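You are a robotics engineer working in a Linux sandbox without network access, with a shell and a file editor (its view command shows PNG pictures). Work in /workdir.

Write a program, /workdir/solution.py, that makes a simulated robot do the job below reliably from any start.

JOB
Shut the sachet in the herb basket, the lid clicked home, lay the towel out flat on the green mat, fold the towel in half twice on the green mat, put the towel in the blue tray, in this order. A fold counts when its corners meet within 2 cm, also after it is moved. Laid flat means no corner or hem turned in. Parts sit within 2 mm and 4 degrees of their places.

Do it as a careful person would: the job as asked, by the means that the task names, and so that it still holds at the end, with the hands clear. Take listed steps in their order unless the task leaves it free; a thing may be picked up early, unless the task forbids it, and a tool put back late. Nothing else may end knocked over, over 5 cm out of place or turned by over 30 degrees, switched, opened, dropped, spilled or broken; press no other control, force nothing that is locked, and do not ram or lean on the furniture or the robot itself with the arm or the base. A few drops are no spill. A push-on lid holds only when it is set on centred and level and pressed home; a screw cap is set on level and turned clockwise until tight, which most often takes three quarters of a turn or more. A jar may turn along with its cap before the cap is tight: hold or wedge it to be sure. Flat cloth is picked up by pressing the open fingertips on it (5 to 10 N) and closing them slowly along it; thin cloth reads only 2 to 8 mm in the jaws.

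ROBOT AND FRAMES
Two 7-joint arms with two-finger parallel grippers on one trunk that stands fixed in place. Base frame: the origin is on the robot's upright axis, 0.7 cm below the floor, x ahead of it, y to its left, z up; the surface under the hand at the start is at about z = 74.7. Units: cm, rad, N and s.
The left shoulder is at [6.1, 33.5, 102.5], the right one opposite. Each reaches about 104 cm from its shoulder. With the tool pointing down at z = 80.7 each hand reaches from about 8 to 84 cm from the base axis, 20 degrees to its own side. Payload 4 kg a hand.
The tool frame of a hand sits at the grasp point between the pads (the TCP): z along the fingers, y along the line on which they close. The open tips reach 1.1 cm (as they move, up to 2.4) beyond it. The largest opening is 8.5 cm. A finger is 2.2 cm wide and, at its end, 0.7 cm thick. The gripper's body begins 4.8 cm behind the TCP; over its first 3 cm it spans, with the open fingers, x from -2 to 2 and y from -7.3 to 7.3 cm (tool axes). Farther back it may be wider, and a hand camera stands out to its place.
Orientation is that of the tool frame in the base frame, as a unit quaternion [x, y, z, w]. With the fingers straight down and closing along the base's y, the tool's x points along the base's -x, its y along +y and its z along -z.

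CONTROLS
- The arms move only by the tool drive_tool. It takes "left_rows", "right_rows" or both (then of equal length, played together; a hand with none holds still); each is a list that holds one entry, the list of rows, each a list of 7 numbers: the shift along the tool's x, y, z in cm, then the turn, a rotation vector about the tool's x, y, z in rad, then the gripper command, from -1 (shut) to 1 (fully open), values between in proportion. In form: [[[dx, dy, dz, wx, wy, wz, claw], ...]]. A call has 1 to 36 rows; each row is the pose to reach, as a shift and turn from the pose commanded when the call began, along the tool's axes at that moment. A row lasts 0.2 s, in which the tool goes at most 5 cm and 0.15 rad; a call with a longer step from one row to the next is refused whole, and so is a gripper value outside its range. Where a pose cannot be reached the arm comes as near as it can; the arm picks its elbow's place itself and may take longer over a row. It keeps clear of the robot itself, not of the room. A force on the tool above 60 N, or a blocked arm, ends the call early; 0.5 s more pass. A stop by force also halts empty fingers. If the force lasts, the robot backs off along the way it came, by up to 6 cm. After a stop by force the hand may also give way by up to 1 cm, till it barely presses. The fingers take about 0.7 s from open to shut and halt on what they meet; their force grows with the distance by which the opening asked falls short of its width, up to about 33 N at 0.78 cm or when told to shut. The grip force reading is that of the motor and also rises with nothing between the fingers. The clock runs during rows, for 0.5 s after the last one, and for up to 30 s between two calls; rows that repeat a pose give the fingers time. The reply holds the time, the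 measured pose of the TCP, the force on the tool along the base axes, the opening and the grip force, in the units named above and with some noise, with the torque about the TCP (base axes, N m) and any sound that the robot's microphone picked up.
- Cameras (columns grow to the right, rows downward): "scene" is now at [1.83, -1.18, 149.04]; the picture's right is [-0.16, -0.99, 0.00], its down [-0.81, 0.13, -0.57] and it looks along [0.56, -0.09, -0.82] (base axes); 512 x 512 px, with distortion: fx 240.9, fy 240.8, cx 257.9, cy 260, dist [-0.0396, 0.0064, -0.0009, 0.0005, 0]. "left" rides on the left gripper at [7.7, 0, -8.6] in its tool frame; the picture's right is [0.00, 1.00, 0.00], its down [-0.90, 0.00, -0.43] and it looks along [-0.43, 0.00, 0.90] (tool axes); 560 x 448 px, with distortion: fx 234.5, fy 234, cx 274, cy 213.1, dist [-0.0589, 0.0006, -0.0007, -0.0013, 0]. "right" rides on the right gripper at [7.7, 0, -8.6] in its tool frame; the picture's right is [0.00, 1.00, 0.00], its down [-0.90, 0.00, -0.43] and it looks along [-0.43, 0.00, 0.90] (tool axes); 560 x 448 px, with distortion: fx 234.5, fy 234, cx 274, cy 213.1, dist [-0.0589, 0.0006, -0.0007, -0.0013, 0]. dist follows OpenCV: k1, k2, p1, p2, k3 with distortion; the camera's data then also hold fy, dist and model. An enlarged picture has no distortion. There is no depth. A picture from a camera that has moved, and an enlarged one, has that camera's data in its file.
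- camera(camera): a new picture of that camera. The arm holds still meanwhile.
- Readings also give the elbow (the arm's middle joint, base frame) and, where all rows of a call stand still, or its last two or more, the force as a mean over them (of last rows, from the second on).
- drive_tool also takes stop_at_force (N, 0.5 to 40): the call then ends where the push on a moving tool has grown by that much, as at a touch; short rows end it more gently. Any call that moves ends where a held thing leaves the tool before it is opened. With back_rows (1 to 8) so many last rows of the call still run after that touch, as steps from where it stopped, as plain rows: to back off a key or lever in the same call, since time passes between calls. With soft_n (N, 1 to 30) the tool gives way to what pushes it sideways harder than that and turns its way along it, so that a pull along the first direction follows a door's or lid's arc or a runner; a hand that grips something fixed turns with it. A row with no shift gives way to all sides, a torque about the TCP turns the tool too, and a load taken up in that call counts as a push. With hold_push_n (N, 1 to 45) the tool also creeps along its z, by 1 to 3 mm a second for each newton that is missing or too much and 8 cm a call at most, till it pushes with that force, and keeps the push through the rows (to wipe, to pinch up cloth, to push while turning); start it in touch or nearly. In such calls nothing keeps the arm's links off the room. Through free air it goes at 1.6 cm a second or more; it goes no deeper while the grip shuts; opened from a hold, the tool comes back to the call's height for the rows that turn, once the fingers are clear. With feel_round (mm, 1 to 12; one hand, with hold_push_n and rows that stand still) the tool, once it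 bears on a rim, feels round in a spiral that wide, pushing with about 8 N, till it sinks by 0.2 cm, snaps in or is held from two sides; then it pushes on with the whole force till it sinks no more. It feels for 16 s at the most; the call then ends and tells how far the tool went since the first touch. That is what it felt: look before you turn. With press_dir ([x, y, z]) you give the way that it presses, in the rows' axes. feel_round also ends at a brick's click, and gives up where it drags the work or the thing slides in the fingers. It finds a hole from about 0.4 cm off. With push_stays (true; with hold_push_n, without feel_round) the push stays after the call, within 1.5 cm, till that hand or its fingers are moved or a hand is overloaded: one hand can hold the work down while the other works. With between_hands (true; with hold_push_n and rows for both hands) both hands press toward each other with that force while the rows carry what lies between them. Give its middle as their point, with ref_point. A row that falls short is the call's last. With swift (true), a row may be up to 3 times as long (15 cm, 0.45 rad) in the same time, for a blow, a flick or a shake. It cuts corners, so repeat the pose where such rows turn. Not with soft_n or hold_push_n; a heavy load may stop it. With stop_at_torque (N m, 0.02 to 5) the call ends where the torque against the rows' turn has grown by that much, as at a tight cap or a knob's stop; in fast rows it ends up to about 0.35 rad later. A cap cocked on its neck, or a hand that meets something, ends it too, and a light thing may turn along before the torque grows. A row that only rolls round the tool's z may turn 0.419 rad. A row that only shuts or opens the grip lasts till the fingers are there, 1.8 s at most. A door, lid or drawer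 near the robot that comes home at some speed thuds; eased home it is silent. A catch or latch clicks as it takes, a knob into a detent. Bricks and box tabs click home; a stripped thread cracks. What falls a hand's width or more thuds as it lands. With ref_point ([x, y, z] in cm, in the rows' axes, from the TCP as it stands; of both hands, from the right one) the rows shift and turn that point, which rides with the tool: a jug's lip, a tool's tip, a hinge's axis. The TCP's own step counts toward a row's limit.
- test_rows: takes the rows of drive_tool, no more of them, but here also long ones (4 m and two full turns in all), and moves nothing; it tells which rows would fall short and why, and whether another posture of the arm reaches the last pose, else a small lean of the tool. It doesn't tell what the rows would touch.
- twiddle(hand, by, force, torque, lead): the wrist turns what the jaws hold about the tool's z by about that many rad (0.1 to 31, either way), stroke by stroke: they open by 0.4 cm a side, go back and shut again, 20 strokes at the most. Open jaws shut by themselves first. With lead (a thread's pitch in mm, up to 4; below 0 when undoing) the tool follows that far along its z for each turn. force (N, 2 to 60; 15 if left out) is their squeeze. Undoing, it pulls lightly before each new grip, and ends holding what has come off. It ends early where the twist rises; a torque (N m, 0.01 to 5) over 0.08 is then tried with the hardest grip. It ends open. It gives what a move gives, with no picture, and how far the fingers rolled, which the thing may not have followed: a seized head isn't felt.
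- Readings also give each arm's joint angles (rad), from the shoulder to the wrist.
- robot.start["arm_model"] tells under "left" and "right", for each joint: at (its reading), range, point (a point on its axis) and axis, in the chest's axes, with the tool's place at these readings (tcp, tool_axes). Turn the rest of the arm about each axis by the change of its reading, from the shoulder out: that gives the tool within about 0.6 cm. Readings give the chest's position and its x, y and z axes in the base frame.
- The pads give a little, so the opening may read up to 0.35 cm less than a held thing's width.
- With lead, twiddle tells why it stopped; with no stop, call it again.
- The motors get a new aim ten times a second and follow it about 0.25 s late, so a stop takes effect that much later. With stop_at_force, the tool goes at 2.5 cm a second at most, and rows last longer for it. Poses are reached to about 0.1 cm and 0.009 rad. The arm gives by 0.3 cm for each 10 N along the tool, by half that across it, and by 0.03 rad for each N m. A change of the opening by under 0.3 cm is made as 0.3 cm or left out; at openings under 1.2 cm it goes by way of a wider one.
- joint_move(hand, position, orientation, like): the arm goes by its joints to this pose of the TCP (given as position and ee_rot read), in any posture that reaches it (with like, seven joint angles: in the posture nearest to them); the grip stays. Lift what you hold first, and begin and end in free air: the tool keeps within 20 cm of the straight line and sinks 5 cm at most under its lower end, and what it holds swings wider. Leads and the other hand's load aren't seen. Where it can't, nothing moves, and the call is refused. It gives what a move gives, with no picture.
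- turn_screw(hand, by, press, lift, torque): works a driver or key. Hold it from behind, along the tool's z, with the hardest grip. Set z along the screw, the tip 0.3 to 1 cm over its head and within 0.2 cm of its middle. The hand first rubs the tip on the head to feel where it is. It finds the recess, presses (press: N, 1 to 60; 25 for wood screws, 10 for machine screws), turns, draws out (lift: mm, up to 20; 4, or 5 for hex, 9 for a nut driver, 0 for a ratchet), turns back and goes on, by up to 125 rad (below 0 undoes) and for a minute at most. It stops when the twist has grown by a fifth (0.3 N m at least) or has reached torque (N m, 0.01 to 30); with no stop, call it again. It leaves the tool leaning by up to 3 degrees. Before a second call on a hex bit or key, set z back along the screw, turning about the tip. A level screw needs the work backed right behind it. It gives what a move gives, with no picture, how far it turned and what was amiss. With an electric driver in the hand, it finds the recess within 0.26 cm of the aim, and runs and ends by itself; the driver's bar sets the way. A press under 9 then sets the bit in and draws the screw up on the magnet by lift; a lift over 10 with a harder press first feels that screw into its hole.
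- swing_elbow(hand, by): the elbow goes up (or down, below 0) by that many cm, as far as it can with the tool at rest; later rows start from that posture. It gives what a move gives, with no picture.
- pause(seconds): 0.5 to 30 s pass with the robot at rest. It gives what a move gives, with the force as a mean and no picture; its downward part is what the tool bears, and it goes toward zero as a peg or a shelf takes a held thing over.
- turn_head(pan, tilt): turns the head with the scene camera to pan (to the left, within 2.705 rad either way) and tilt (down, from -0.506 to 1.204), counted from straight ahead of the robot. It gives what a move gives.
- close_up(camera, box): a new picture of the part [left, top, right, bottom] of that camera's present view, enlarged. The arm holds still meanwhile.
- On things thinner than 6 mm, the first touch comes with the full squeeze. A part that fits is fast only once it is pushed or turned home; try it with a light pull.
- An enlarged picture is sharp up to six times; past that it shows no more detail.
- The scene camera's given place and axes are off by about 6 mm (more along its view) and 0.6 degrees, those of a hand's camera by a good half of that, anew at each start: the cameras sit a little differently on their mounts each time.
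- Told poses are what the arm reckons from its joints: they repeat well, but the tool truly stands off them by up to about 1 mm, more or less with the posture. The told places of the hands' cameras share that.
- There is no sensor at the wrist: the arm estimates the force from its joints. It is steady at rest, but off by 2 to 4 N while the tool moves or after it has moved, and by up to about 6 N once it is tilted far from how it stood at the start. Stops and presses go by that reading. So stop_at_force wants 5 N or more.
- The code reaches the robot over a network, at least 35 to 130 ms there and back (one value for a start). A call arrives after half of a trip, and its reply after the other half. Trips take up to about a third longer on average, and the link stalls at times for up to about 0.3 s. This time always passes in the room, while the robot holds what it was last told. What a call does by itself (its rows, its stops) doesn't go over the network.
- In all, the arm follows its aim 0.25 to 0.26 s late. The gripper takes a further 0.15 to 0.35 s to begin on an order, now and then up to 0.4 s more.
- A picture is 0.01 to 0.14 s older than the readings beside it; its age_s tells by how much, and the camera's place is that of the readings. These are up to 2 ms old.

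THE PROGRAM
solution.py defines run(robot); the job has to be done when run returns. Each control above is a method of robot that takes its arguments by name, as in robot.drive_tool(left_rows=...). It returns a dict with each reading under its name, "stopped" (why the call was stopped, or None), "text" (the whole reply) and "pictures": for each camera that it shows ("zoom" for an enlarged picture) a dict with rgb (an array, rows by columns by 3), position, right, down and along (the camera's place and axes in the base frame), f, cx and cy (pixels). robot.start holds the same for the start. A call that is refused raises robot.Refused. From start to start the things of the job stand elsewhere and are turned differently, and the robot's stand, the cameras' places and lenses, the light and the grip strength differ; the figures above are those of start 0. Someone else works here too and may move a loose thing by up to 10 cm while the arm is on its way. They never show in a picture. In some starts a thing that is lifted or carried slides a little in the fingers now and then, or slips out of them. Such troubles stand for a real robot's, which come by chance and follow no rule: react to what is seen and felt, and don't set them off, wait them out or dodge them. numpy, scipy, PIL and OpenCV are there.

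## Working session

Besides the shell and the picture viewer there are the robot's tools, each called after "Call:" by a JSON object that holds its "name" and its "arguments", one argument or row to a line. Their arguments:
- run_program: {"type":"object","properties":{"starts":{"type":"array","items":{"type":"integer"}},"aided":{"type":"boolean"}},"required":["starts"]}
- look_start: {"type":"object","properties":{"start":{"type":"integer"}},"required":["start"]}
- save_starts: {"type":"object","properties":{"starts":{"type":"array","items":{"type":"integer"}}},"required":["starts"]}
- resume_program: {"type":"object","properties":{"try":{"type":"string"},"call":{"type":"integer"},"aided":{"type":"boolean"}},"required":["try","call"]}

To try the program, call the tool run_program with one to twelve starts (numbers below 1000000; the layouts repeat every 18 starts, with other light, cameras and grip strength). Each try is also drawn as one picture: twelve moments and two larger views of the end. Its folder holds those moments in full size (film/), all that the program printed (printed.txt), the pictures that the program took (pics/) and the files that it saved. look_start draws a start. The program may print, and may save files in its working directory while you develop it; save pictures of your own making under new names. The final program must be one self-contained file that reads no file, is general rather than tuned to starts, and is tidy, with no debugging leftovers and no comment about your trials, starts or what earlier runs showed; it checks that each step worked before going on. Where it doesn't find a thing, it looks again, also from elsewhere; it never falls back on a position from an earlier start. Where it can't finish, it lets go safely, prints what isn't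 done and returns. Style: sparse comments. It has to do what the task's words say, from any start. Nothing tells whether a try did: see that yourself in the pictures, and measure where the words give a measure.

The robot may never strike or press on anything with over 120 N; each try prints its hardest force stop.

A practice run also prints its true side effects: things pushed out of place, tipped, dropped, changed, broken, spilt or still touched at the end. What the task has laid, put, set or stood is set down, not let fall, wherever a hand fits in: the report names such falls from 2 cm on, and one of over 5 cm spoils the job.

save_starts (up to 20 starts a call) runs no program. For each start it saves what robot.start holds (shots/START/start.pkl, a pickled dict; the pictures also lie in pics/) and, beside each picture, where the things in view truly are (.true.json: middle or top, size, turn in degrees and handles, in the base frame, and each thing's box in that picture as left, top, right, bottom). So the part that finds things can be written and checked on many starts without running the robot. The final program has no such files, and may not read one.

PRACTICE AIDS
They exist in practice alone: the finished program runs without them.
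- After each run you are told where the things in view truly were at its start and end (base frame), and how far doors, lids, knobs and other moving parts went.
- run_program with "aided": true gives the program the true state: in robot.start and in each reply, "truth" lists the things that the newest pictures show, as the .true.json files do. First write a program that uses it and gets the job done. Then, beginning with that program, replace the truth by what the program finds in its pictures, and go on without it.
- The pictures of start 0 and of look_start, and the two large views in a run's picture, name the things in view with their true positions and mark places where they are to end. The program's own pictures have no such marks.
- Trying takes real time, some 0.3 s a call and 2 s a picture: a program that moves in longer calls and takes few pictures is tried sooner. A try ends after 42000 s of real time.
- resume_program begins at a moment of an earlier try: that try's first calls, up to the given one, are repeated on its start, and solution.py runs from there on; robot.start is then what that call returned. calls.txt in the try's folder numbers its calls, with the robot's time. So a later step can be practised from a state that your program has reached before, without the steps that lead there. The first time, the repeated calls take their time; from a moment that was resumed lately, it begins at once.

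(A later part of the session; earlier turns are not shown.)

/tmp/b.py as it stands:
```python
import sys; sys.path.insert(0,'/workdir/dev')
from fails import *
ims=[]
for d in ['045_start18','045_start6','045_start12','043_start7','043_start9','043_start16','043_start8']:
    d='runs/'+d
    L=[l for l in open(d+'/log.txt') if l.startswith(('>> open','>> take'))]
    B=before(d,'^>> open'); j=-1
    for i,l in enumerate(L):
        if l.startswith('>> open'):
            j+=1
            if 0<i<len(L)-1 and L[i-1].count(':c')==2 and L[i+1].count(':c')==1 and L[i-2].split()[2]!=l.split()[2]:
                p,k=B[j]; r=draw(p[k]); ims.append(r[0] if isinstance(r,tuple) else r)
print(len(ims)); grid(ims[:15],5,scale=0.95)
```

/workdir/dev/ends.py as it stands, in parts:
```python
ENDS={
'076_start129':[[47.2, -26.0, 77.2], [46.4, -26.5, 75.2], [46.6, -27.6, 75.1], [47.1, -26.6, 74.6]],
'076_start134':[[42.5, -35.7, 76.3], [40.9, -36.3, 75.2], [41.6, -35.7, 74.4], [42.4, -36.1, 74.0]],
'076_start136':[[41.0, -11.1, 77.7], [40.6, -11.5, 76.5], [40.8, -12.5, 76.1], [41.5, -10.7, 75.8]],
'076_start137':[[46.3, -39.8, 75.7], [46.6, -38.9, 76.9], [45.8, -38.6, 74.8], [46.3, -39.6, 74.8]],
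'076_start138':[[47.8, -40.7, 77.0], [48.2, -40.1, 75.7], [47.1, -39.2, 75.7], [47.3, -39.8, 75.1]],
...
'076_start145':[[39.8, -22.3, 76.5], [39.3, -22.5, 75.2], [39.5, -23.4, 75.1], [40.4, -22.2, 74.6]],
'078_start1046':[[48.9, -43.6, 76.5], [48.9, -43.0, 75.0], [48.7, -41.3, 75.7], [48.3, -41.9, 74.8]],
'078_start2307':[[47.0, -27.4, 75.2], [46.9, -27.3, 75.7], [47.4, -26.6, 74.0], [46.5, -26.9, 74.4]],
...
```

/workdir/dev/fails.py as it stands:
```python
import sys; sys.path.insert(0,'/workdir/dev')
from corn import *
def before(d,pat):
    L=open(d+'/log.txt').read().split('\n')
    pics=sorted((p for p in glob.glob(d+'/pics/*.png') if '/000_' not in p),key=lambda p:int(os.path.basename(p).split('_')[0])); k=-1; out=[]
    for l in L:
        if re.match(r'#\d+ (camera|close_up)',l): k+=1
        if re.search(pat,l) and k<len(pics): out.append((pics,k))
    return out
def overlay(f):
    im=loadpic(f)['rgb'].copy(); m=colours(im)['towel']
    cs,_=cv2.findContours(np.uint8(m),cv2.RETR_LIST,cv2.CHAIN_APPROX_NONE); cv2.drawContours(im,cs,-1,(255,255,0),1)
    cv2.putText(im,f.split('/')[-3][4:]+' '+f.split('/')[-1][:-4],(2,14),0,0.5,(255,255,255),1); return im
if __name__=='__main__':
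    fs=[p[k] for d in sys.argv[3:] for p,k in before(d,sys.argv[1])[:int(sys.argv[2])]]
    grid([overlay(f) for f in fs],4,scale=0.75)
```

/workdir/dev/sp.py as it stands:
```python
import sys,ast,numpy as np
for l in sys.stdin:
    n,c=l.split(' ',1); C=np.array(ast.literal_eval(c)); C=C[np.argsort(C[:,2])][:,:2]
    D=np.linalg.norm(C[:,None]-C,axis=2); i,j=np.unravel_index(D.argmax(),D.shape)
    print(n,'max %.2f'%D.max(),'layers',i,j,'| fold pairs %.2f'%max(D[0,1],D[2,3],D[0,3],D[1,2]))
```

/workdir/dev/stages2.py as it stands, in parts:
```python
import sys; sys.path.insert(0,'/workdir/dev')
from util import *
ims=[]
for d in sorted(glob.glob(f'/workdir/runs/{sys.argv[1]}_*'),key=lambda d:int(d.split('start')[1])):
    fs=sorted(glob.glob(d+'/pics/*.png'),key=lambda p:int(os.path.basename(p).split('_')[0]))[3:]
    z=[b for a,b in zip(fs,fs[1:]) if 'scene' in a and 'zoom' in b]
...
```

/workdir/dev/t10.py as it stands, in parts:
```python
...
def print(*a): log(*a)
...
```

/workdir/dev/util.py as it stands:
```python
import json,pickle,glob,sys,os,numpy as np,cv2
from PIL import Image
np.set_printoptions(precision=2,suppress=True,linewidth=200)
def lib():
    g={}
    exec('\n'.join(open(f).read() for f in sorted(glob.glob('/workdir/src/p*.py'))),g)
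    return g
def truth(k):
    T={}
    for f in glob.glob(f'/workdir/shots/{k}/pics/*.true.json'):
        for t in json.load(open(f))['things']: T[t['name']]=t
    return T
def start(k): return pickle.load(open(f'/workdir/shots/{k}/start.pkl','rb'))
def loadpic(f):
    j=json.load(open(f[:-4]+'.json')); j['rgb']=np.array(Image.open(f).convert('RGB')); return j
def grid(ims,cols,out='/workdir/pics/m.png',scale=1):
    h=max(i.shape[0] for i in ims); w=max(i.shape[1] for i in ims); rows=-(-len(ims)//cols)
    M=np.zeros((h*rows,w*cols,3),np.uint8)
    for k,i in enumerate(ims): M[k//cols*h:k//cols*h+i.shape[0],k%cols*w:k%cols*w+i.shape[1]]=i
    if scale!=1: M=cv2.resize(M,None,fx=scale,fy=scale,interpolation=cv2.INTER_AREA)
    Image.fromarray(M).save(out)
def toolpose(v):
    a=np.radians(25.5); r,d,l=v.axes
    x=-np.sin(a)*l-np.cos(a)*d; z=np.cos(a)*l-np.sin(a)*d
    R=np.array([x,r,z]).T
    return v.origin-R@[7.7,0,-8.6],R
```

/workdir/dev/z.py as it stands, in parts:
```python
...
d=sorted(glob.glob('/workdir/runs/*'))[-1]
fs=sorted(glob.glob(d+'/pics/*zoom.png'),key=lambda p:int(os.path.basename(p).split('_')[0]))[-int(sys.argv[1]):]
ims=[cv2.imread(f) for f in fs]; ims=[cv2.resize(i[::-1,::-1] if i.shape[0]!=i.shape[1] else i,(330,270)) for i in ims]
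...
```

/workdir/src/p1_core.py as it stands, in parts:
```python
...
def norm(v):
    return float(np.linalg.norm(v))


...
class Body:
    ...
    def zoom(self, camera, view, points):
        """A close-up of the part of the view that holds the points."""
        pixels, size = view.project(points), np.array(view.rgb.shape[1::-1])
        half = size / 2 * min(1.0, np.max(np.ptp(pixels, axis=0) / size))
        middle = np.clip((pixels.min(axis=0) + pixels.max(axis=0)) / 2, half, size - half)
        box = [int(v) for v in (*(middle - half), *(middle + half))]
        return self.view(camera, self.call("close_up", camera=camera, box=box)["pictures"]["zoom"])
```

View /workdir/pics/m.png

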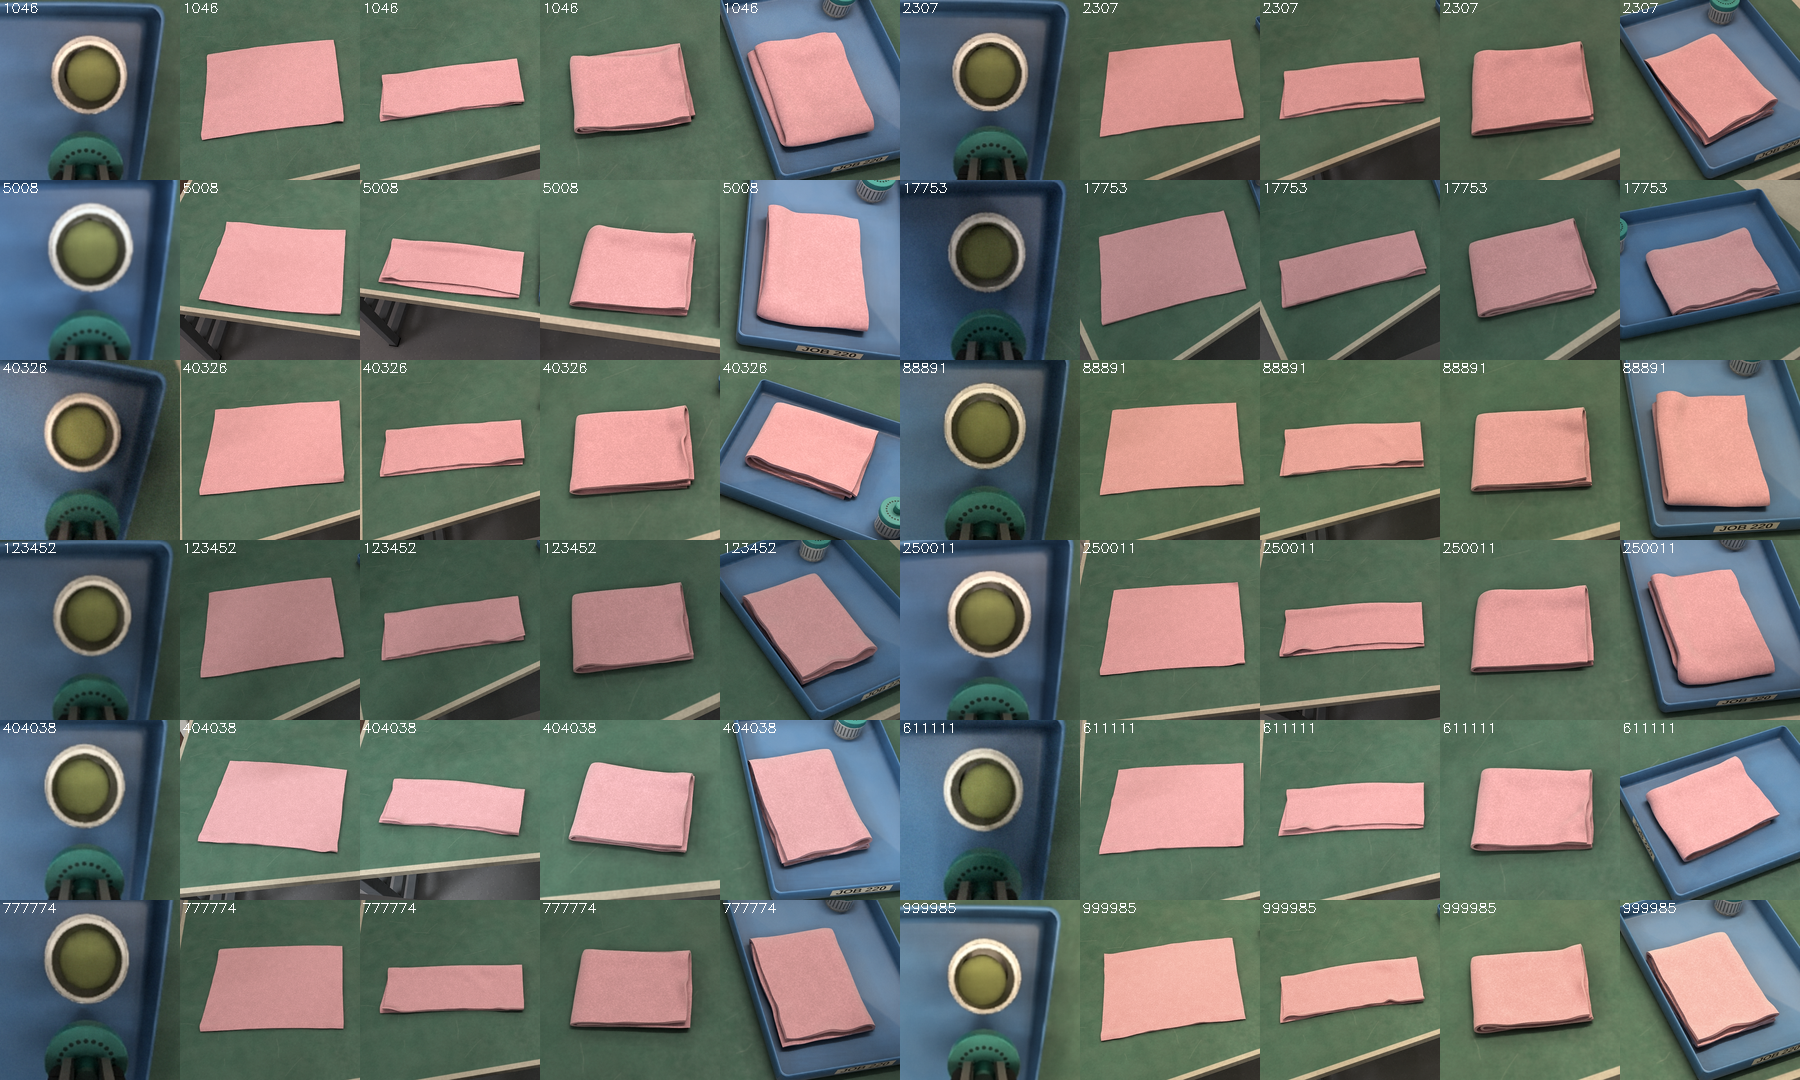

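Call:
{"name": "run_program", "arguments": {
  "starts": [3002,7017,15010,31013,62010,93007,180014,360015,540016,720017,810000,900001]
}}

```text
start 3002: the program ran to its end; ended at 460 s after 253 calls; force stops 0; side effects: none; picture: runs/082_start3002/film.png
truly, at the start (base frame, cm): herb sachet middle [60.2, -30.2, 76.2], turned -85.0 degrees; basket lid middle [59.3, -22.4, 75.9], turned -85.0 degrees; towel middle [38.9, 26.6, 76.4], its own corners [[48.9, 31.5, 77.6], [45.5, 20.4, 74.5], [45.3, 23.4, 76.0], [30.2, 37.5, 74.6]], 26% lying open; green mat top [62.9, -2.5, 74.2], turned -85.0 degrees; return tray top [47.2, -31.0, 74.6], turned -85.0 degrees; blue tray middle [47.2, -31.0, 75.9], turned -85.0 degrees; herb basket middle [61.0, -37.5, 76.8], turned -85.0 degrees
truly, at the end (base frame, cm): basket lid middle [61.7, -37.5, 79.5], turned -85.0 degrees; towel middle [44.9, -27.1, 75.7], its own corners [[34.9, -21.1, 75.4], [35.2, -21.1, 74.8], [35.7, -21.3, 76.8], [34.3, -21.0, 75.8]], 27% lying open; green mat top [62.9, -2.5, 74.2], turned -85.0 degrees; return tray top [47.2, -31.0, 74.6], turned -85.0 degrees; blue tray middle [47.2, -31.0, 75.9], turned -85.0 degrees; herb basket middle [61.7, -37.5, 76.8], turned -84.0 degrees
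the lid isn't in the fingers; trying again
the towel isn't in the fingers; trying again

start 7017: the program ran to its end; ended at 2129 s after 1073 calls; force stops 0; side effects: none; picture: runs/082_start7017/film.png
truly, at the start (base frame, cm): herb sachet middle [35.4, -50.6, 75.3], turned 122.0 degrees; basket lid middle [39.7, -57.1, 75.1], turned 122.0 degrees; towel middle [50.2, 9.6, 75.4], its own corners [[61.2, 8.2, 73.6], [55.7, 1.6, 73.6], [52.6, 2.2, 74.9], [49.3, 23.2, 73.6]], 27% lying open; green mat top [62.4, -17.6, 73.3], turned -92.0 degrees; return tray top [46.6, -44.0, 73.7], turned 122.0 degrees; knurled nut middle [56.2, -91.0, 82.4], turned -92.0 degrees; herb basket middle [31.3, -44.4, 75.9], turned 122.0 degrees; pump head middle [56.1, -95.2, 80.1], turned -92.0 degrees; knurled nut middle [56.8, -97.8, 82.4], turned -92.0 degrees; blue tray middle [46.6, -44.0, 75.1], turned 122.0 degrees
truly, at the end (base frame, cm): basket lid middle [31.6, -44.5, 78.7], turned 123.0 degrees; towel middle [50.5, -44.1, 74.9], its own corners [[38.9, -43.2, 74.3], [39.9, -42.3, 74.0], [39.2, -42.0, 76.2], [38.6, -42.8, 75.0]], 26% lying open; green mat top [62.4, -17.6, 73.3], turned -92.0 degrees; return tray top [46.6, -44.0, 73.7], turned 122.0 degrees; herb basket middle [31.6, -44.5, 75.9], turned 124.0 degrees; blue tray middle [46.6, -44.0, 75.1], turned 122.0 degrees
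the towel's corners don't meet; trying again
the towel's corners don't meet; trying again
the towel's corners don't meet; trying again
the towel's corners don't meet; trying again
the towel's corners don't meet; trying again
the towel's corners don't meet; trying again
the fingers missed a layer of the towel; trying again

start 15010: the program ran to its end; ended at 421 s after 241 calls; force stops 0; side effects: none; picture: runs/082_start15010/film.png
truly, at the start (base frame, cm): herb sachet middle [72.4, -42.7, 76.2], turned -99.0 degrees; basket lid middle [73.4, -34.9, 76.0], turned -99.0 degrees; towel middle [41.6, 22.2, 76.5], its own corners [[52.9, 23.0, 75.1], [48.4, 14.9, 74.5], [45.6, 15.9, 76.2], [39.1, 34.5, 74.8]], 26% lying open; green mat top [68.4, -7.0, 74.2], turned -81.0 degrees; return tray top [59.6, -40.4, 74.6], turned -99.0 degrees; blue tray middle [59.6, -40.4, 76.0], turned -99.0 degrees
truly, at the end (base frame, cm): basket lid middle [71.8, -50.1, 79.6], turned -99.0 degrees; towel middle [57.5, -37.7, 75.8], its own corners [[65.1, -45.8, 77.4], [66.0, -46.1, 75.8], [66.0, -45.9, 75.2], [64.8, -45.8, 74.9]], 26% lying open; green mat top [68.4, -7.0, 74.2], turned -81.0 degrees; return tray top [59.6, -40.4, 74.6], turned -99.0 degrees; blue tray middle [59.6, -40.4, 76.0], turned -99.0 degrees

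start 31013: the program ran to its end; ended at 458 s after 253 calls; force stops 0; side effects: none; picture: runs/082_start31013/film.png
truly, at the start (base frame, cm): herb sachet middle [58.0, -36.5, 75.2], turned -94.0 degrees; basket lid middle [58.3, -28.7, 75.0], turned -94.0 degrees; towel middle [49.4, 24.0, 75.4], its own corners [[59.6, 21.3, 73.5], [54.1, 15.3, 73.5], [52.5, 17.2, 76.7], [48.8, 38.1, 73.5]], 27% lying open; green mat top [65.0, -9.7, 73.2], turned -94.0 degrees; return tray top [45.0, -35.3, 73.6], turned -94.0 degrees; blue tray middle [45.0, -35.3, 75.0], turned -94.0 degrees; herb basket middle [57.6, -43.9, 75.8], turned -94.0 degrees
truly, at the end (base frame, cm): basket lid middle [58.0, -44.2, 78.6], turned -94.0 degrees; towel middle [40.9, -32.6, 74.8], its own corners [[49.4, -41.1, 75.4], [49.5, -40.9, 73.9], [50.0, -39.0, 74.5], [49.1, -39.6, 73.9]], 27% lying open; green mat top [65.0, -9.7, 73.2], turned -94.0 degrees; return tray top [45.0, -35.3, 73.6], turned -94.0 degrees; blue tray middle [45.0, -35.3, 75.0], turned -94.0 degrees; herb basket middle [58.0, -44.2, 75.8], turned -95.0 degrees
the lid isn't in the fingers; trying again

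start 62010: the program ran to its end; ended at 432 s after 232 calls; force stops 0; side effects: none; picture: runs/082_start62010/film.png
truly, at the start (base frame, cm): herb sachet middle [60.9, -36.9, 75.7], turned -93.0 degrees; basket lid middle [61.1, -29.1, 75.5], turned -93.0 degrees; towel middle [52.4, 12.3, 76.1], its own corners [[62.6, 17.8, 76.7], [58.8, 6.2, 74.0], [58.5, 8.3, 74.6], [40.7, 23.3, 74.0]], 26% lying open; green mat top [67.2, -9.8, 73.7], turned -93.0 degrees; return tray top [48.0, -36.0, 74.1], turned -93.0 degrees; blue tray middle [48.0, -36.0, 75.5], turned -93.0 degrees; herb basket middle [60.8, -44.3, 76.3], turned -93.0 degrees
truly, at the end (base frame, cm): basket lid middle [61.6, -44.4, 79.1], turned -92.0 degrees; towel middle [45.7, -34.0, 75.3], its own corners [[54.1, -41.2, 76.8], [55.1, -40.8, 75.5], [55.2, -40.6, 74.9], [55.0, -40.6, 74.4]], 25% lying open; green mat top [67.2, -9.8, 73.7], turned -93.0 degrees; return tray top [48.0, -36.0, 74.1], turned -93.0 degrees; blue tray middle [48.0, -36.0, 75.5], turned -93.0 degrees; herb basket middle [61.6, -44.4, 76.3], turned -91.0 degrees

start 93007: the program ran to its end; ended at 498 s after 267 calls; force stops 0; side effects: none; picture: runs/082_start93007/film.png
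truly, at the start (base frame, cm): herb sachet middle [33.9, -28.2, 76.9], turned 101.0 degrees; basket lid middle [35.7, -35.8, 76.6], turned 101.0 degrees; towel middle [43.0, 25.1, 77.0], its own corners [[53.8, 22.5, 75.3], [47.9, 16.4, 75.2], [45.1, 18.1, 76.7], [43.7, 36.5, 75.2]], 27% lying open; green mat top [61.9, -2.5, 74.9], turned -92.0 degrees; return tray top [46.7, -25.9, 75.3], turned 101.0 degrees; blue tray middle [46.7, -25.9, 76.6], turned 101.0 degrees; herb basket middle [32.3, -21.0, 77.5], turned 101.0 degrees
truly, at the end (base frame, cm): basket lid middle [32.3, -21.0, 80.2], turned 99.0 degrees; towel middle [49.6, -27.1, 76.5], its own corners [[38.4, -23.6, 76.7], [38.4, -24.2, 77.5], [39.5, -23.5, 75.6], [38.4, -23.8, 75.7]], 26% lying open; green mat top [61.9, -2.5, 74.9], turned -92.0 degrees; return tray top [46.7, -25.9, 75.3], turned 101.0 degrees; herb basket middle [32.3, -21.0, 77.5], turned 101.0 degrees; blue tray middle [46.7, -25.9, 76.6], turned 101.0 degrees; pump head middle [54.6, -80.0, 81.7], turned -92.0 degrees

start 180014: the program ran to its end; ended at 302 s after 188 calls; force stops 0; side effects: none; picture: runs/082_start180014/film.png
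truly, at the start (base frame, cm): herb sachet middle [60.2, -30.2, 75.7], turned -85.0 degrees; basket lid middle [59.3, -22.4, 75.4], turned -85.0 degrees; towel middle [38.9, 26.6, 75.9], its own corners [[48.9, 31.5, 77.1], [45.5, 20.4, 74.0], [45.3, 23.4, 75.4], [30.2, 37.5, 74.1]], 26% lying open; green mat top [62.9, -2.5, 73.7], turned -85.0 degrees; return tray top [47.2, -31.0, 74.1], turned -85.0 degrees; blue tray middle [47.2, -31.0, 75.4], turned -85.0 degrees; herb basket middle [61.0, -37.5, 76.3], turned -85.0 degrees
truly, at the end (base frame, cm): basket lid middle [61.3, -37.6, 79.0], turned -79.0 degrees; towel middle [45.5, -27.2, 75.3], its own corners [[36.0, -21.3, 75.0], [36.2, -21.0, 74.3], [35.2, -22.2, 76.5], [35.2, -21.2, 75.3]], 26% lying open; green mat top [62.9, -2.5, 73.7], turned -85.0 degrees; return tray top [47.2, -31.0, 74.1], turned -85.0 degrees; blue tray middle [47.2, -31.0, 75.4], turned -85.0 degrees; herb basket middle [61.3, -37.6, 76.3], turned -85.0 degrees

start 360015: the program ran to its end; ended at 371 s after 214 calls; force stops 0; side effects: none; picture: runs/082_start360015/film.png
truly, at the start (base frame, cm): herb sachet middle [35.4, -50.6, 77.0], turned 122.0 degrees; basket lid middle [39.7, -57.1, 76.7], turned 122.0 degrees; towel middle [50.2, 9.6, 77.1], its own corners [[61.2, 8.2, 75.3], [55.7, 1.6, 75.3], [52.6, 2.2, 76.5], [49.3, 23.2, 75.3]], 27% lying open; green mat top [62.4, -17.6, 75.0], turned -92.0 degrees; return tray top [46.6, -44.0, 75.4], turned 122.0 degrees; blue tray middle [46.6, -44.0, 76.7], turned 122.0 degrees; herb basket middle [31.3, -44.4, 77.6], turned 122.0 degrees
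truly, at the end (base frame, cm): basket lid middle [31.4, -44.5, 80.4], turned 121.0 degrees; towel middle [50.2, -44.5, 76.6], its own corners [[38.8, -44.0, 77.8], [38.3, -43.6, 76.4], [38.4, -44.4, 76.1], [39.2, -43.3, 75.7]], 26% lying open; green mat top [62.4, -17.6, 75.0], turned -92.0 degrees; return tray top [46.6, -44.0, 75.4], turned 122.0 degrees; herb basket middle [31.4, -44.5, 77.6], turned 122.0 degrees; blue tray middle [46.6, -44.0, 76.7], turned 122.0 degrees
the lid isn't in the fingers; trying again

start 540016: the program ran to its end; ended at 407 s after 227 calls; force stops 0; side effects: none; picture: runs/082_start540016/film.png
truly, at the start (base frame, cm): herb sachet middle [72.4, -42.7, 75.5], turned -99.0 degrees; basket lid middle [73.4, -34.9, 75.3], turned -99.0 degrees; towel middle [41.6, 22.2, 75.8], its own corners [[52.9, 23.0, 74.4], [48.4, 14.9, 73.8], [45.6, 15.9, 75.5], [39.1, 34.5, 74.2]], 26% lying open; green mat top [68.4, -7.0, 73.5], turned -81.0 degrees; return tray top [59.6, -40.4, 73.9], turned -99.0 degrees
truly, at the end (base frame, cm): basket lid middle [71.8, -50.1, 78.9], turned -98.0 degrees; towel middle [57.1, -38.1, 75.1], its own corners [[65.8, -45.8, 74.2], [64.3, -46.2, 74.2], [65.5, -46.4, 76.0], [66.1, -46.0, 74.8]], 26% lying open; green mat top [68.4, -7.0, 73.5], turned -81.0 degrees; return tray top [59.6, -40.4, 73.9], turned -99.0 degrees; blue tray middle [59.6, -40.4, 75.3], turned -99.0 degrees
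the sachet isn't in the fingers; trying again

start 720017: the program ran to its end; ended at 415 s after 229 calls; force stops 0; side effects: none; picture: runs/082_start720017/film.png
truly, at the start (base frame, cm): herb sachet middle [58.0, -36.5, 76.2], turned -94.0 degrees; basket lid middle [58.3, -28.7, 75.9], turned -94.0 degrees; towel middle [49.4, 24.0, 76.4], its own corners [[59.6, 21.3, 74.5], [54.1, 15.3, 74.5], [52.5, 17.2, 77.7], [48.8, 38.1, 74.5]], 27% lying open; green mat top [65.0, -9.7, 74.2], turned -94.0 degrees; return tray top [45.0, -35.3, 74.6], turned -94.0 degrees; blue tray middle [45.0, -35.3, 75.9], turned -94.0 degrees; herb basket middle [57.6, -43.9, 76.8], turned -94.0 degrees
truly, at the end (base frame, cm): basket lid middle [57.9, -44.0, 79.5], turned -94.0 degrees; towel middle [41.4, -32.9, 75.8], its own corners [[50.4, -40.3, 75.4], [49.9, -39.8, 74.9], [50.1, -39.7, 76.9], [51.2, -39.9, 75.5]], 26% lying open; green mat top [65.0, -9.7, 74.2], turned -94.0 degrees; return tray top [45.0, -35.3, 74.6], turned -94.0 degrees; blue tray middle [45.0, -35.3, 75.9], turned -94.0 degrees; herb basket middle [57.9, -44.0, 76.8], turned -94.0 degrees

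start 810000: the program ran to its end; ended at 327 s after 194 calls; force stops 0; side effects: none; picture: runs/082_start810000/film.png
truly, at the start (base frame, cm): herb sachet middle [60.9, -36.9, 75.1], turned -93.0 degrees; basket lid middle [61.1, -29.1, 74.8], turned -93.0 degrees; towel middle [52.4, 12.3, 75.4], its own corners [[62.6, 17.8, 76.0], [58.8, 6.2, 73.4], [58.5, 8.2, 73.9], [40.7, 23.3, 73.4]], 26% lying open; green mat top [67.2, -9.9, 73.1], turned -93.0 degrees; return tray top [48.0, -36.0, 73.5], turned -93.0 degrees; blue tray middle [48.0, -36.0, 74.8], turned -93.0 degrees; herb basket middle [60.8, -44.3, 75.7], turned -93.0 degrees
truly, at the end (base frame, cm): basket lid middle [60.4, -44.4, 78.4], turned -86.0 degrees; towel middle [44.6, -33.5, 74.7], its own corners [[53.1, -41.1, 74.3], [53.0, -41.1, 73.7], [53.0, -40.8, 75.8], [53.7, -40.9, 74.7]], 25% lying open; green mat top [67.2, -9.9, 73.1], turned -93.0 degrees; return tray top [48.0, -36.0, 73.5], turned -93.0 degrees; blue tray middle [48.0, -36.0, 74.8], turned -93.0 degrees; herb basket middle [60.4, -44.4, 75.7], turned -88.0 degrees

start 900001: the program ran to its end; ended at 437 s after 239 calls; force stops 0; side effects: none; picture: runs/082_start900001/film.png
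truly, at the start (base frame, cm): herb sachet middle [33.9, -28.2, 76.4], turned 101.0 degrees; basket lid middle [35.7, -35.8, 76.2], turned 101.0 degrees; towel middle [43.0, 25.1, 76.5], its own corners [[53.8, 22.5, 74.9], [47.9, 16.4, 74.7], [45.1, 18.1, 76.3], [43.7, 36.5, 74.7]], 27% lying open; green mat top [61.9, -2.5, 74.4], turned -92.0 degrees; return tray top [46.7, -25.9, 74.8], turned 101.0 degrees; blue tray middle [46.7, -25.9, 76.2], turned 101.0 degrees; herb basket middle [32.3, -21.0, 77.0], turned 101.0 degrees
truly, at the end (base frame, cm): basket lid middle [32.6, -20.9, 79.8], turned 101.0 degrees; towel middle [50.5, -27.2, 76.0], its own corners [[39.7, -22.2, 75.4], [41.0, -22.3, 75.2], [40.6, -22.2, 77.3], [39.7, -22.2, 75.9]], 26% lying open; green mat top [61.9, -2.5, 74.4], turned -92.0 degrees; return tray top [46.7, -25.9, 74.8], turned 101.0 degrees; herb basket middle [32.6, -20.9, 77.0], turned 103.0 degrees; blue tray middle [46.7, -25.9, 76.2], turned 101.0 degrees; pump head middle [54.6, -80.0, 81.2], turned -92.0 degrees
```

```bash
cd /workdir; cat > /tmp/e82.txt <<'E'
3002 [[34.9, -21.1, 75.4], [35.2, -21.1, 74.8], [35.7, -21.3, 76.8], [34.3, -21.0, 75.8]]
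7017 [[38.9, -43.2, 74.3], [39.9, -42.3, 74.0], [39.2, -42.0, 76.2], [38.6, -42.8, 75.0]]
15010 [[65.1, -45.8, 77.4], [66.0, -46.1, 75.8], [66.0, -45.9, 75.2], [64.8, -45.8, 74.9]]
31013 [[49.4, -41.1, 75.4], [49.5, -40.9, 73.9], [50.0, -39.0, 74.5], [49.1, -39.6, 73.9]]
62010 [[54.1, -41.2, 76.8], [55.1, -40.8, 75.5], [55.2, -40.6, 74.9], [55.0, -40.6, 74.4]]
93007 [[38.4, -23.6, 76.7], [38.4, -24.2, 77.5], [39.5, -23.5, 75.6], [38.4, -23.8, 75.7]]
180014 [[36.0, -21.3, 75.0], [36.2, -21.0, 74.3], [35.2, -22.2, 76.5], [35.2, -21.2, 75.3]]
360015 [[38.8, -44.0, 77.8], [38.3, -43.6, 76.4], [38.4, -44.4, 76.1], [39.2, -43.3, 75.7]]
540016 [[65.8, -45.8, 74.2], [64.3, -46.2, 74.2], [65.5, -46.4, 76.0], [66.1, -46.0, 74.8]]
720017 [[50.4, -40.3, 75.4], [49.9, -39.8, 74.9], [50.1, -39.7, 76.9], [51.2, -39.9, 75.5]]
810000 [[53.1, -41.1, 74.3], [53.0, -41.1, 73.7], [53.0, -40.8, 75.8], [53.7, -40.9, 74.7]]
900001 [[39.7, -22.2, 75.4], [41.0, -22.3, 75.2], [40.6, -22.2, 77.3], [39.7, -22.2, 75.9]]
E
python3 dev/sp.py < /tmp/e82.txt; sed -E "s/^([0-9]+) (.*)/ENDS['082_start\1']=\2/" /tmp/e82.txt >> dev/ends.py
cat > /tmp/a.py <<'E'
import sys; sys.path.insert(0,'/workdir/dev')
from util import *
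ims=[]
for d in ('082_start31013','078_start1046'):
    d='/workdir/runs/'+d
    fs=sorted(glob.glob(d+'/pics/*zoom.png'),key=lambda p:int(os.path.basename(p).split('_')[0]))
    for f in [fs[k] for k in (-15,-14,-11,-8,-7,-5,-4,-1)]:
        im=Image.open(f).convert('RGB'); im.thumbnail((400,300)); im=np.array(im); cv2.putText(im,d[-5:]+' '+os.path.basename(f),(2,12),0,0.45,(255,255,255),1); ims.append(im)
grid(ims,4)
ims=[]
d='/workdir/runs/082_start7017'
fs=sorted(glob.glob(d+'/pics/*.png'),key=lambda p:int(os.path.basename(p).split('_')[0]))
k=[i for i in range(10,len(fs)-5) if all('zoom' in fs[i+j] and 'scene' not in fs[i+j-1] and fs[i+j-1][-8:]==fs[i][-8:] for j in (1,3,5))]
for i in k:
    im=Image.open(fs[i+3]).convert('RGB'); im.thumbnail((200,200)); im=np.array(im); cv2.putText(im,os.path.basename(fs[i]),(2,12),0,0.45,(255,255,255),1); ims.append(im)
grid(ims,8,'/workdir/pics/n.png')
E
python3 /tmp/a.py
```

```text
3002 max 1.43 layers 2 3 | fold pairs 1.43
7017 max 1.39 layers 0 2 | fold pairs 1.35
15010 max 1.24 layers 0 2 | fold pairs 1.20
31013 max 2.18 layers 2 3 | fold pairs 2.18
62010 max 1.25 layers 1 3 | fold pairs 1.08
93007 max 1.30 layers 0 3 | fold pairs 1.30
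180014 max 1.56 layers 0 3 | fold pairs 1.56
360015 max 1.36 layers 0 1 | fold pairs 1.36
540016 max 1.81 layers 1 2 | fold pairs 1.81
720017 max 1.30 layers 0 2 | fold pairs 1.12
810000 max 0.73 layers 0 2 | fold pairs 0.71
900001 max 1.30 layers 0 1 | fold pairs 1.30
```

View /workdir/pics/m.png

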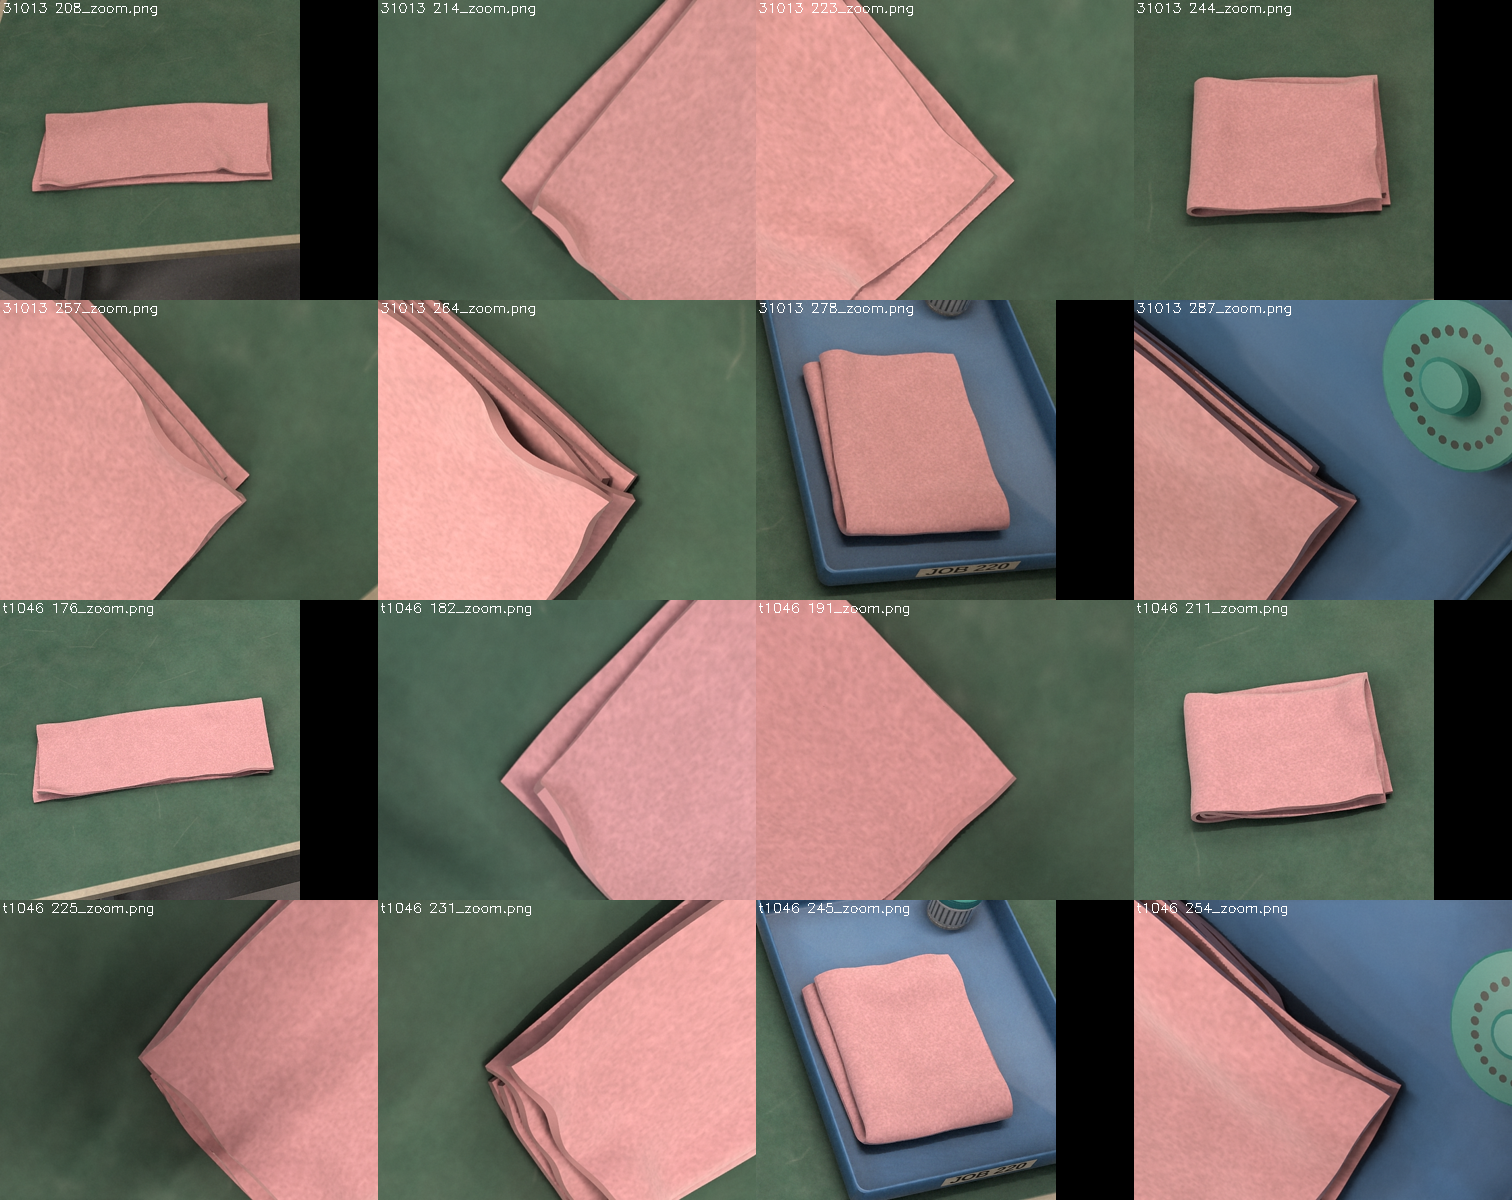

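View /workdir/pics/n.png

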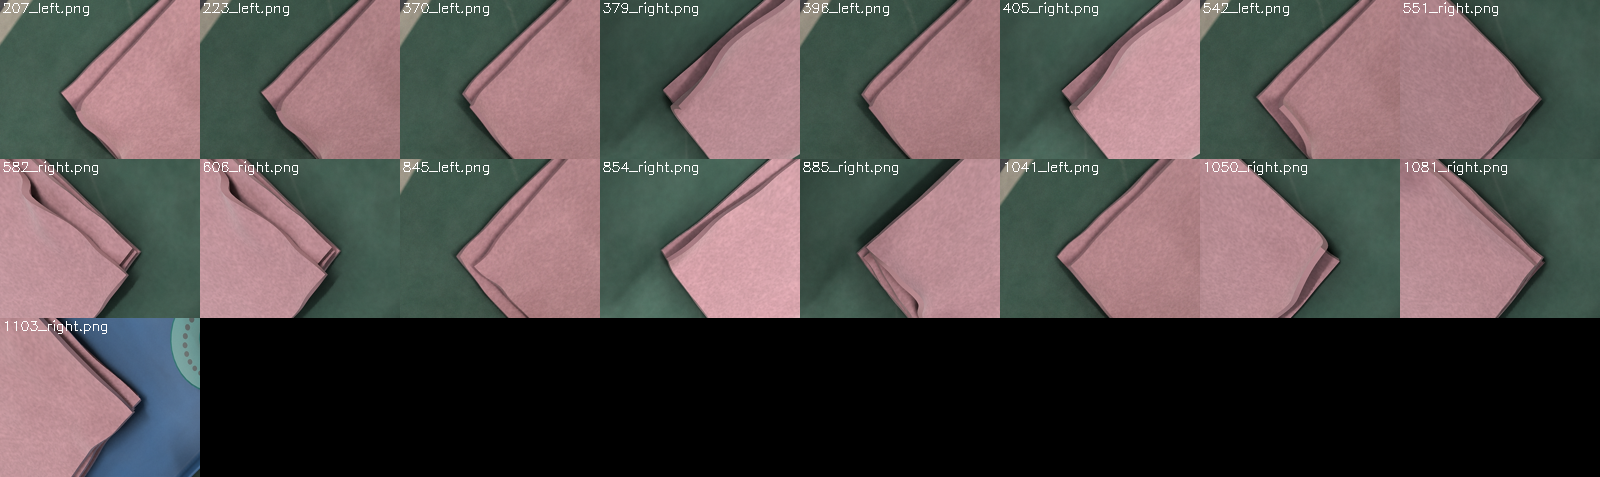

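```bash
cd /workdir; cat > dev/shear.py <<'E'
import re,glob,sys,ast,numpy as np
sys.path.insert(0,'dev')
np.set_printoptions(precision=2,suppress=True,linewidth=200)
from util import truth
from ends import ENDS
R=[]
for f in sorted(sum((glob.glob(f'runs/{r}_*/log.txt') for r in sys.argv[1:]),[])):
    J=[]; lay=int(f.split('start')[1].split('/')[0])%18
    for l in open(f):
        v=[float(x) for x in re.findall(r'-?\d+\.\d*',l)]
        if re.match(r'#\d+ (camera|close_up)',l) and '(' in l: C=np.array(ast.literal_eval(l[l.index('('):])[0])
        if l.startswith('>> F1'): J=[]; F1=v
        if l.startswith('>> J'): J.append(v)
        if l.startswith('>> T') and len(J)>=2:
            t=[v[0],v[1],v[3],v[4],v[6],v[7],v[9]]; far=C[:,0].mean()>truth(lay)['return tray']['top'][0]
            if v[9]<3.5: R.append((f.split('/')[1],lay,far,J[-1],t))
            J=[]
for far in (0,1):
    A=np.array([[r[3],r[4]] for r in R if r[2]==far]); print('far',far,len(A),sorted({r[1] for r in R if r[2]==far}))
    for n,X in (('mat',A[:,0]),('tray',A[:,1]),('change',A[:,1]-A[:,0])): print(' ',n.ljust(7),X.mean(0),X.std(0))
for r in R:
    if r[2]: print(r[0].ljust(13),str(r[1]).ljust(2),np.array(r[3])[:6:2],np.array(r[4])[:6:2],r[4][6])
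E
python3 dev/shear.py 068 069 072 073
```

```text
far 0 47 [1, 3, 5, 6, 8, 10, 11, 12, 13, 14, 15]
  mat     [ 0.3  -0.01  0.08  0.17  0.19 -0.52  1.19] [0.45 0.41 0.35 0.46 0.59 0.67 0.47]
  tray    [ 0.23  0.79 -0.13  0.89  0.17  0.27  1.45] [0.56 0.45 0.55 0.46 0.61 0.74 0.4 ]
  change  [-0.07  0.8  -0.21  0.71 -0.02  0.8   0.26] [0.36 0.56 0.43 0.39 0.57 0.47 0.36]
far 1 38 [0, 2, 3, 4, 7, 9, 10, 12, 16, 17]
  mat     [ 0.37  0.05  0.09  0.23  0.22 -0.32  1.03] [0.48 0.33 0.39 0.42 0.46 0.5  0.35]
  tray    [ 0.63  1.    0.19  1.08 -0.02  0.46  1.54] [0.56 0.38 0.46 0.26 0.49 0.52 0.33]
  change  [ 0.26  0.95  0.1   0.85 -0.24  0.78  0.51] [0.23 0.45 0.28 0.49 0.33 0.52 0.35]
068_start61   7  [0.1 0.6 0.7] [0.4 0.8 0.6] 1.5
068_start61   7  [ 0.1 -0.2 -0.2] [ 0.7 -0.2 -0.4] 1.6
068_start63   9  [0.4 0.1 0.4] [0.6 0.2 0. ] 1.4
068_start63   9  [0.5 0.1 0.4] [1.1 0.5 0. ] 1.3
068_start64   10 [ 1.  -0.   0.1] [1.3 0.2 0.2] 1.5
068_start64   10 [0.5 0.1 0.8] [0.7 0.5 0.7] 1.3
068_start66   12 [0.9 0.1 0.2] [1.5 0.6 0.7] 1.6
068_start66   12 [0.6 0.4 0.3] [0.9 0.6 0.2] 1.3
068_start70   16 [ 0.1  0.  -0.2] [ 0.5  0.1 -0.2] 1.4
068_start70   16 [ 0.9 -0.1  0.2] [ 1.  -0.   0.3] 1.3
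068_start71   17 [ 0.2  0.1 -0.1] [ 0.4 -0.1 -0.9] 1.8
068_start71   17 [0.5 0.4 1.1] [0.8 0.8 1. ] 1.4
069_start72   0  [0.2 0.2 0.6] [0.4 0.3 0.2] 1.6
069_start72   0  [ 0.2  1.1 -0.4] [ 0.   0.8 -0.7] 1.5
069_start74   2  [ 1.7  1.2 -0.1] [ 2.   1.3 -0.5] 2.5
069_start74   2  [0.7 0.1 0.1] [1.4 0.5 0.1] 1.6
069_start76   4  [ 0.2  0.  -0.7] [ 0.1 -0.5 -1.2] 1.8
069_start76   4  [ 0.2 -0.1 -0.5] [ 0.5  0.  -0.6] 1.8
069_start79   7  [0.5 0.6 0.3] [ 0.5  0.7 -0.3] 1.6
069_start79   7  [ 1.  -0.3 -0.2] [1.3 0.  0.1] 1.8
072_start100  10 [1.7 0.3 0. ] [ 1.8 -0.  -0.5] 2.2
072_start100  10 [ 0.2  0.  -0.4] [ 0.3 -0.3 -0.7] 1.2
072_start106  16 [ 0.2 -0.1  0.3] [0.5 0.  0.1] 1.0
072_start106  16 [0.5 0.1 0.2] [1.  0.7 0.6] 1.6
072_start108  0  [-0.1 -0.1  0. ] [ 0.1 -0.  -0.3] 2.0
072_start108  0  [0.2 0.4 0.6] [ 0.4  0.3 -0.2] 1.4
072_start110  2  [0.2 0.  0.4] [0.3 0.1 0. ] 1.2
072_start110  2  [0.2 0.  0.9] [0.7 0.4 0.4] 1.5
072_start111  3  [0.4 0.2 0.4] [0.7 0.3 0.2] 1.5
072_start81   9  [0.2 0.3 0.5] [-0.2 -0.4  0.1] 0.6
072_start81   9  [1.1 0.2 0.4] [1.8 0.7 0.8] 2.1
073_start84   12 [ 0.  -0.1  0.5] [ 0.  -0.2 -0.2] 1.4
073_start88   16 [-0.2 -0.6  1. ] [ 0.  -0.8  0.3] 1.6
073_start89   17 [-0.  -0.2 -0.1] [ 0.3 -0.  -0.4] 1.4
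073_start90   0  [0.  0.4 1.1] [0.1 0.5 0.6] 1.3
073_start92   2  [-0.4 -0.5  0.2] [-0.  -0.2 -0.1] 1.5
073_start94   4  [-0.2 -0.7 -0.8] [ 0.4 -0.5 -0.5] 1.7
073_start97   7  [-0.4 -0.7  0.2] [-0.2 -0.6 -0.3] 1.6
```

```bash
cd /workdir; sed -n '1,/J=\[\]$/p' dev/shear.py > /tmp/b.py; cat >> /tmp/b.py <<'E'
import itertools
rng=np.random.default_rng(0); N=60000
def lay(X): return np.concatenate([np.zeros((len(X),1,2)),X.reshape(-1,3,2)*[1,-1]],1)  # inward positive; bottom to top
def gaps(P,e):
    D=np.linalg.norm(P[:,:,None]-P[:,None],axis=3)
    out=((P[:,None]-P[:,:,None]).max(axis=3)>0.3)|np.eye(4,dtype=bool)
    near=np.linalg.norm(P[:,None]-P[:,:,None],axis=3)<0.45
    vis=(out|near).all(axis=2); vis[:,3]=True
    return D.max((1,2)),(D*(vis[:,:,None]&vis[:,None])).max((1,2))+e
S=[]
for far in (0,1):
    A=np.array([r[3][:6]+r[4][:6] for r in R if r[2]==far]); Z=rng.multivariate_normal(np.zeros(12),np.cov(A.T),N)/np.sqrt(rng.chisquare(8,N)/6.5)[:,None]
    S.append(A.mean(0)+Z)
E=rng.normal(0,0.2,(2,N))
print('k2out upout k3out upalong thr | hidden fail near/far, redo near/far')
for a,b,c,d,thr in [(0,0,0,0,1.8),(0,0,0,0,1.6),(-0.2,0,0,0,1.8),(-0.3,0,0,0,1.8),(-0.45,0,0,0,1.8),(-0.3,0.15,0,0,1.8),(-0.3,0.3,0,0,1.8),(-0.3,0.3,-0.2,0,1.8),(-0.3,0.15,0,-0.2,1.8),(-0.3,0.15,0,-0.4,1.8),(-0.3,0.25,-0.15,-0.2,1.8),(-0.3,0.25,-0.15,-0.2,1.7)]:
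    o=[]
    for X in S:
        X=X+np.tile([a,0,b+c,d,b,d],2); (tm,mm),(tt,mt)=gaps(lay(X[:,:6]),E[0]),gaps(lay(X[:,6:]),E[1])
        ok=(mm<thr)&(mt<thr); o.append((100*np.mean((tt[ok]>2)),100*np.mean(~ok)))
    print(a,b,c,d,thr,'|',np.array(o).T.ravel().round(1))
E
python3 /tmp/b.py 068 069 072 073; REG=1 python3 dev/corr.py 068 069 072 073 | tail -7
```

```text
k2out upout k3out upalong thr | hidden fail near/far, redo near/far
0 0 0 0 1.8 | [ 5.3  6.  17.6 10.6]
0 0 0 0 1.6 | [ 4.9  5.3 26.8 18.5]
-0.2 0 0 0 1.8 | [ 4.6  4.  18.1 10.5]
-0.3 0 0 0 1.8 | [ 4.4  3.5 18.7 10.6]
-0.45 0 0 0 1.8 | [ 4.2  2.9 20.  11. ]
-0.3 0.15 0 0 1.8 | [ 3.9  3.1 20.6 12.3]
-0.3 0.3 0 0 1.8 | [ 3.7  2.9 23.8 15. ]
-0.3 0.3 -0.2 0 1.8 | [ 3.7  2.8 23.9 13.4]
-0.3 0.15 0 -0.2 1.8 | [ 2.8  2.8 24.8 13.2]
-0.3 0.15 0 -0.4 1.8 | [ 2.3  2.5 31.4 17. ]
-0.3 0.25 -0.15 -0.2 1.8 | [ 2.7  2.5 26.9 13.7]
-0.3 0.25 -0.15 -0.2 1.7 | [ 2.4  2.3 32.6 18.1]
Dout [-0.16  0.63  0.07  0.   -0.39] sd 0.55 0.29 84
Dal [ 1.9   0.04 -0.71 -0.27 -0.16] sd 0.43 0.32 84
Sout [-0.27  0.13  0.17  0.64 -0.07] sd 0.48 0.31 84
Sal [-0.04 -0.03  0.04  0.02  0.91] sd 0.36 0.07 84
topo [ 0.03 -0.44  0.05  0.14  0.41] sd 0.52 0.37 84
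topa [-0.78 -0.07  0.12  0.13  0.94] sd 0.53 0.35 84
[ 1.   -0.1   1.32  0.56  0.21] [0.   0.66 0.35 0.53 0.39]
```

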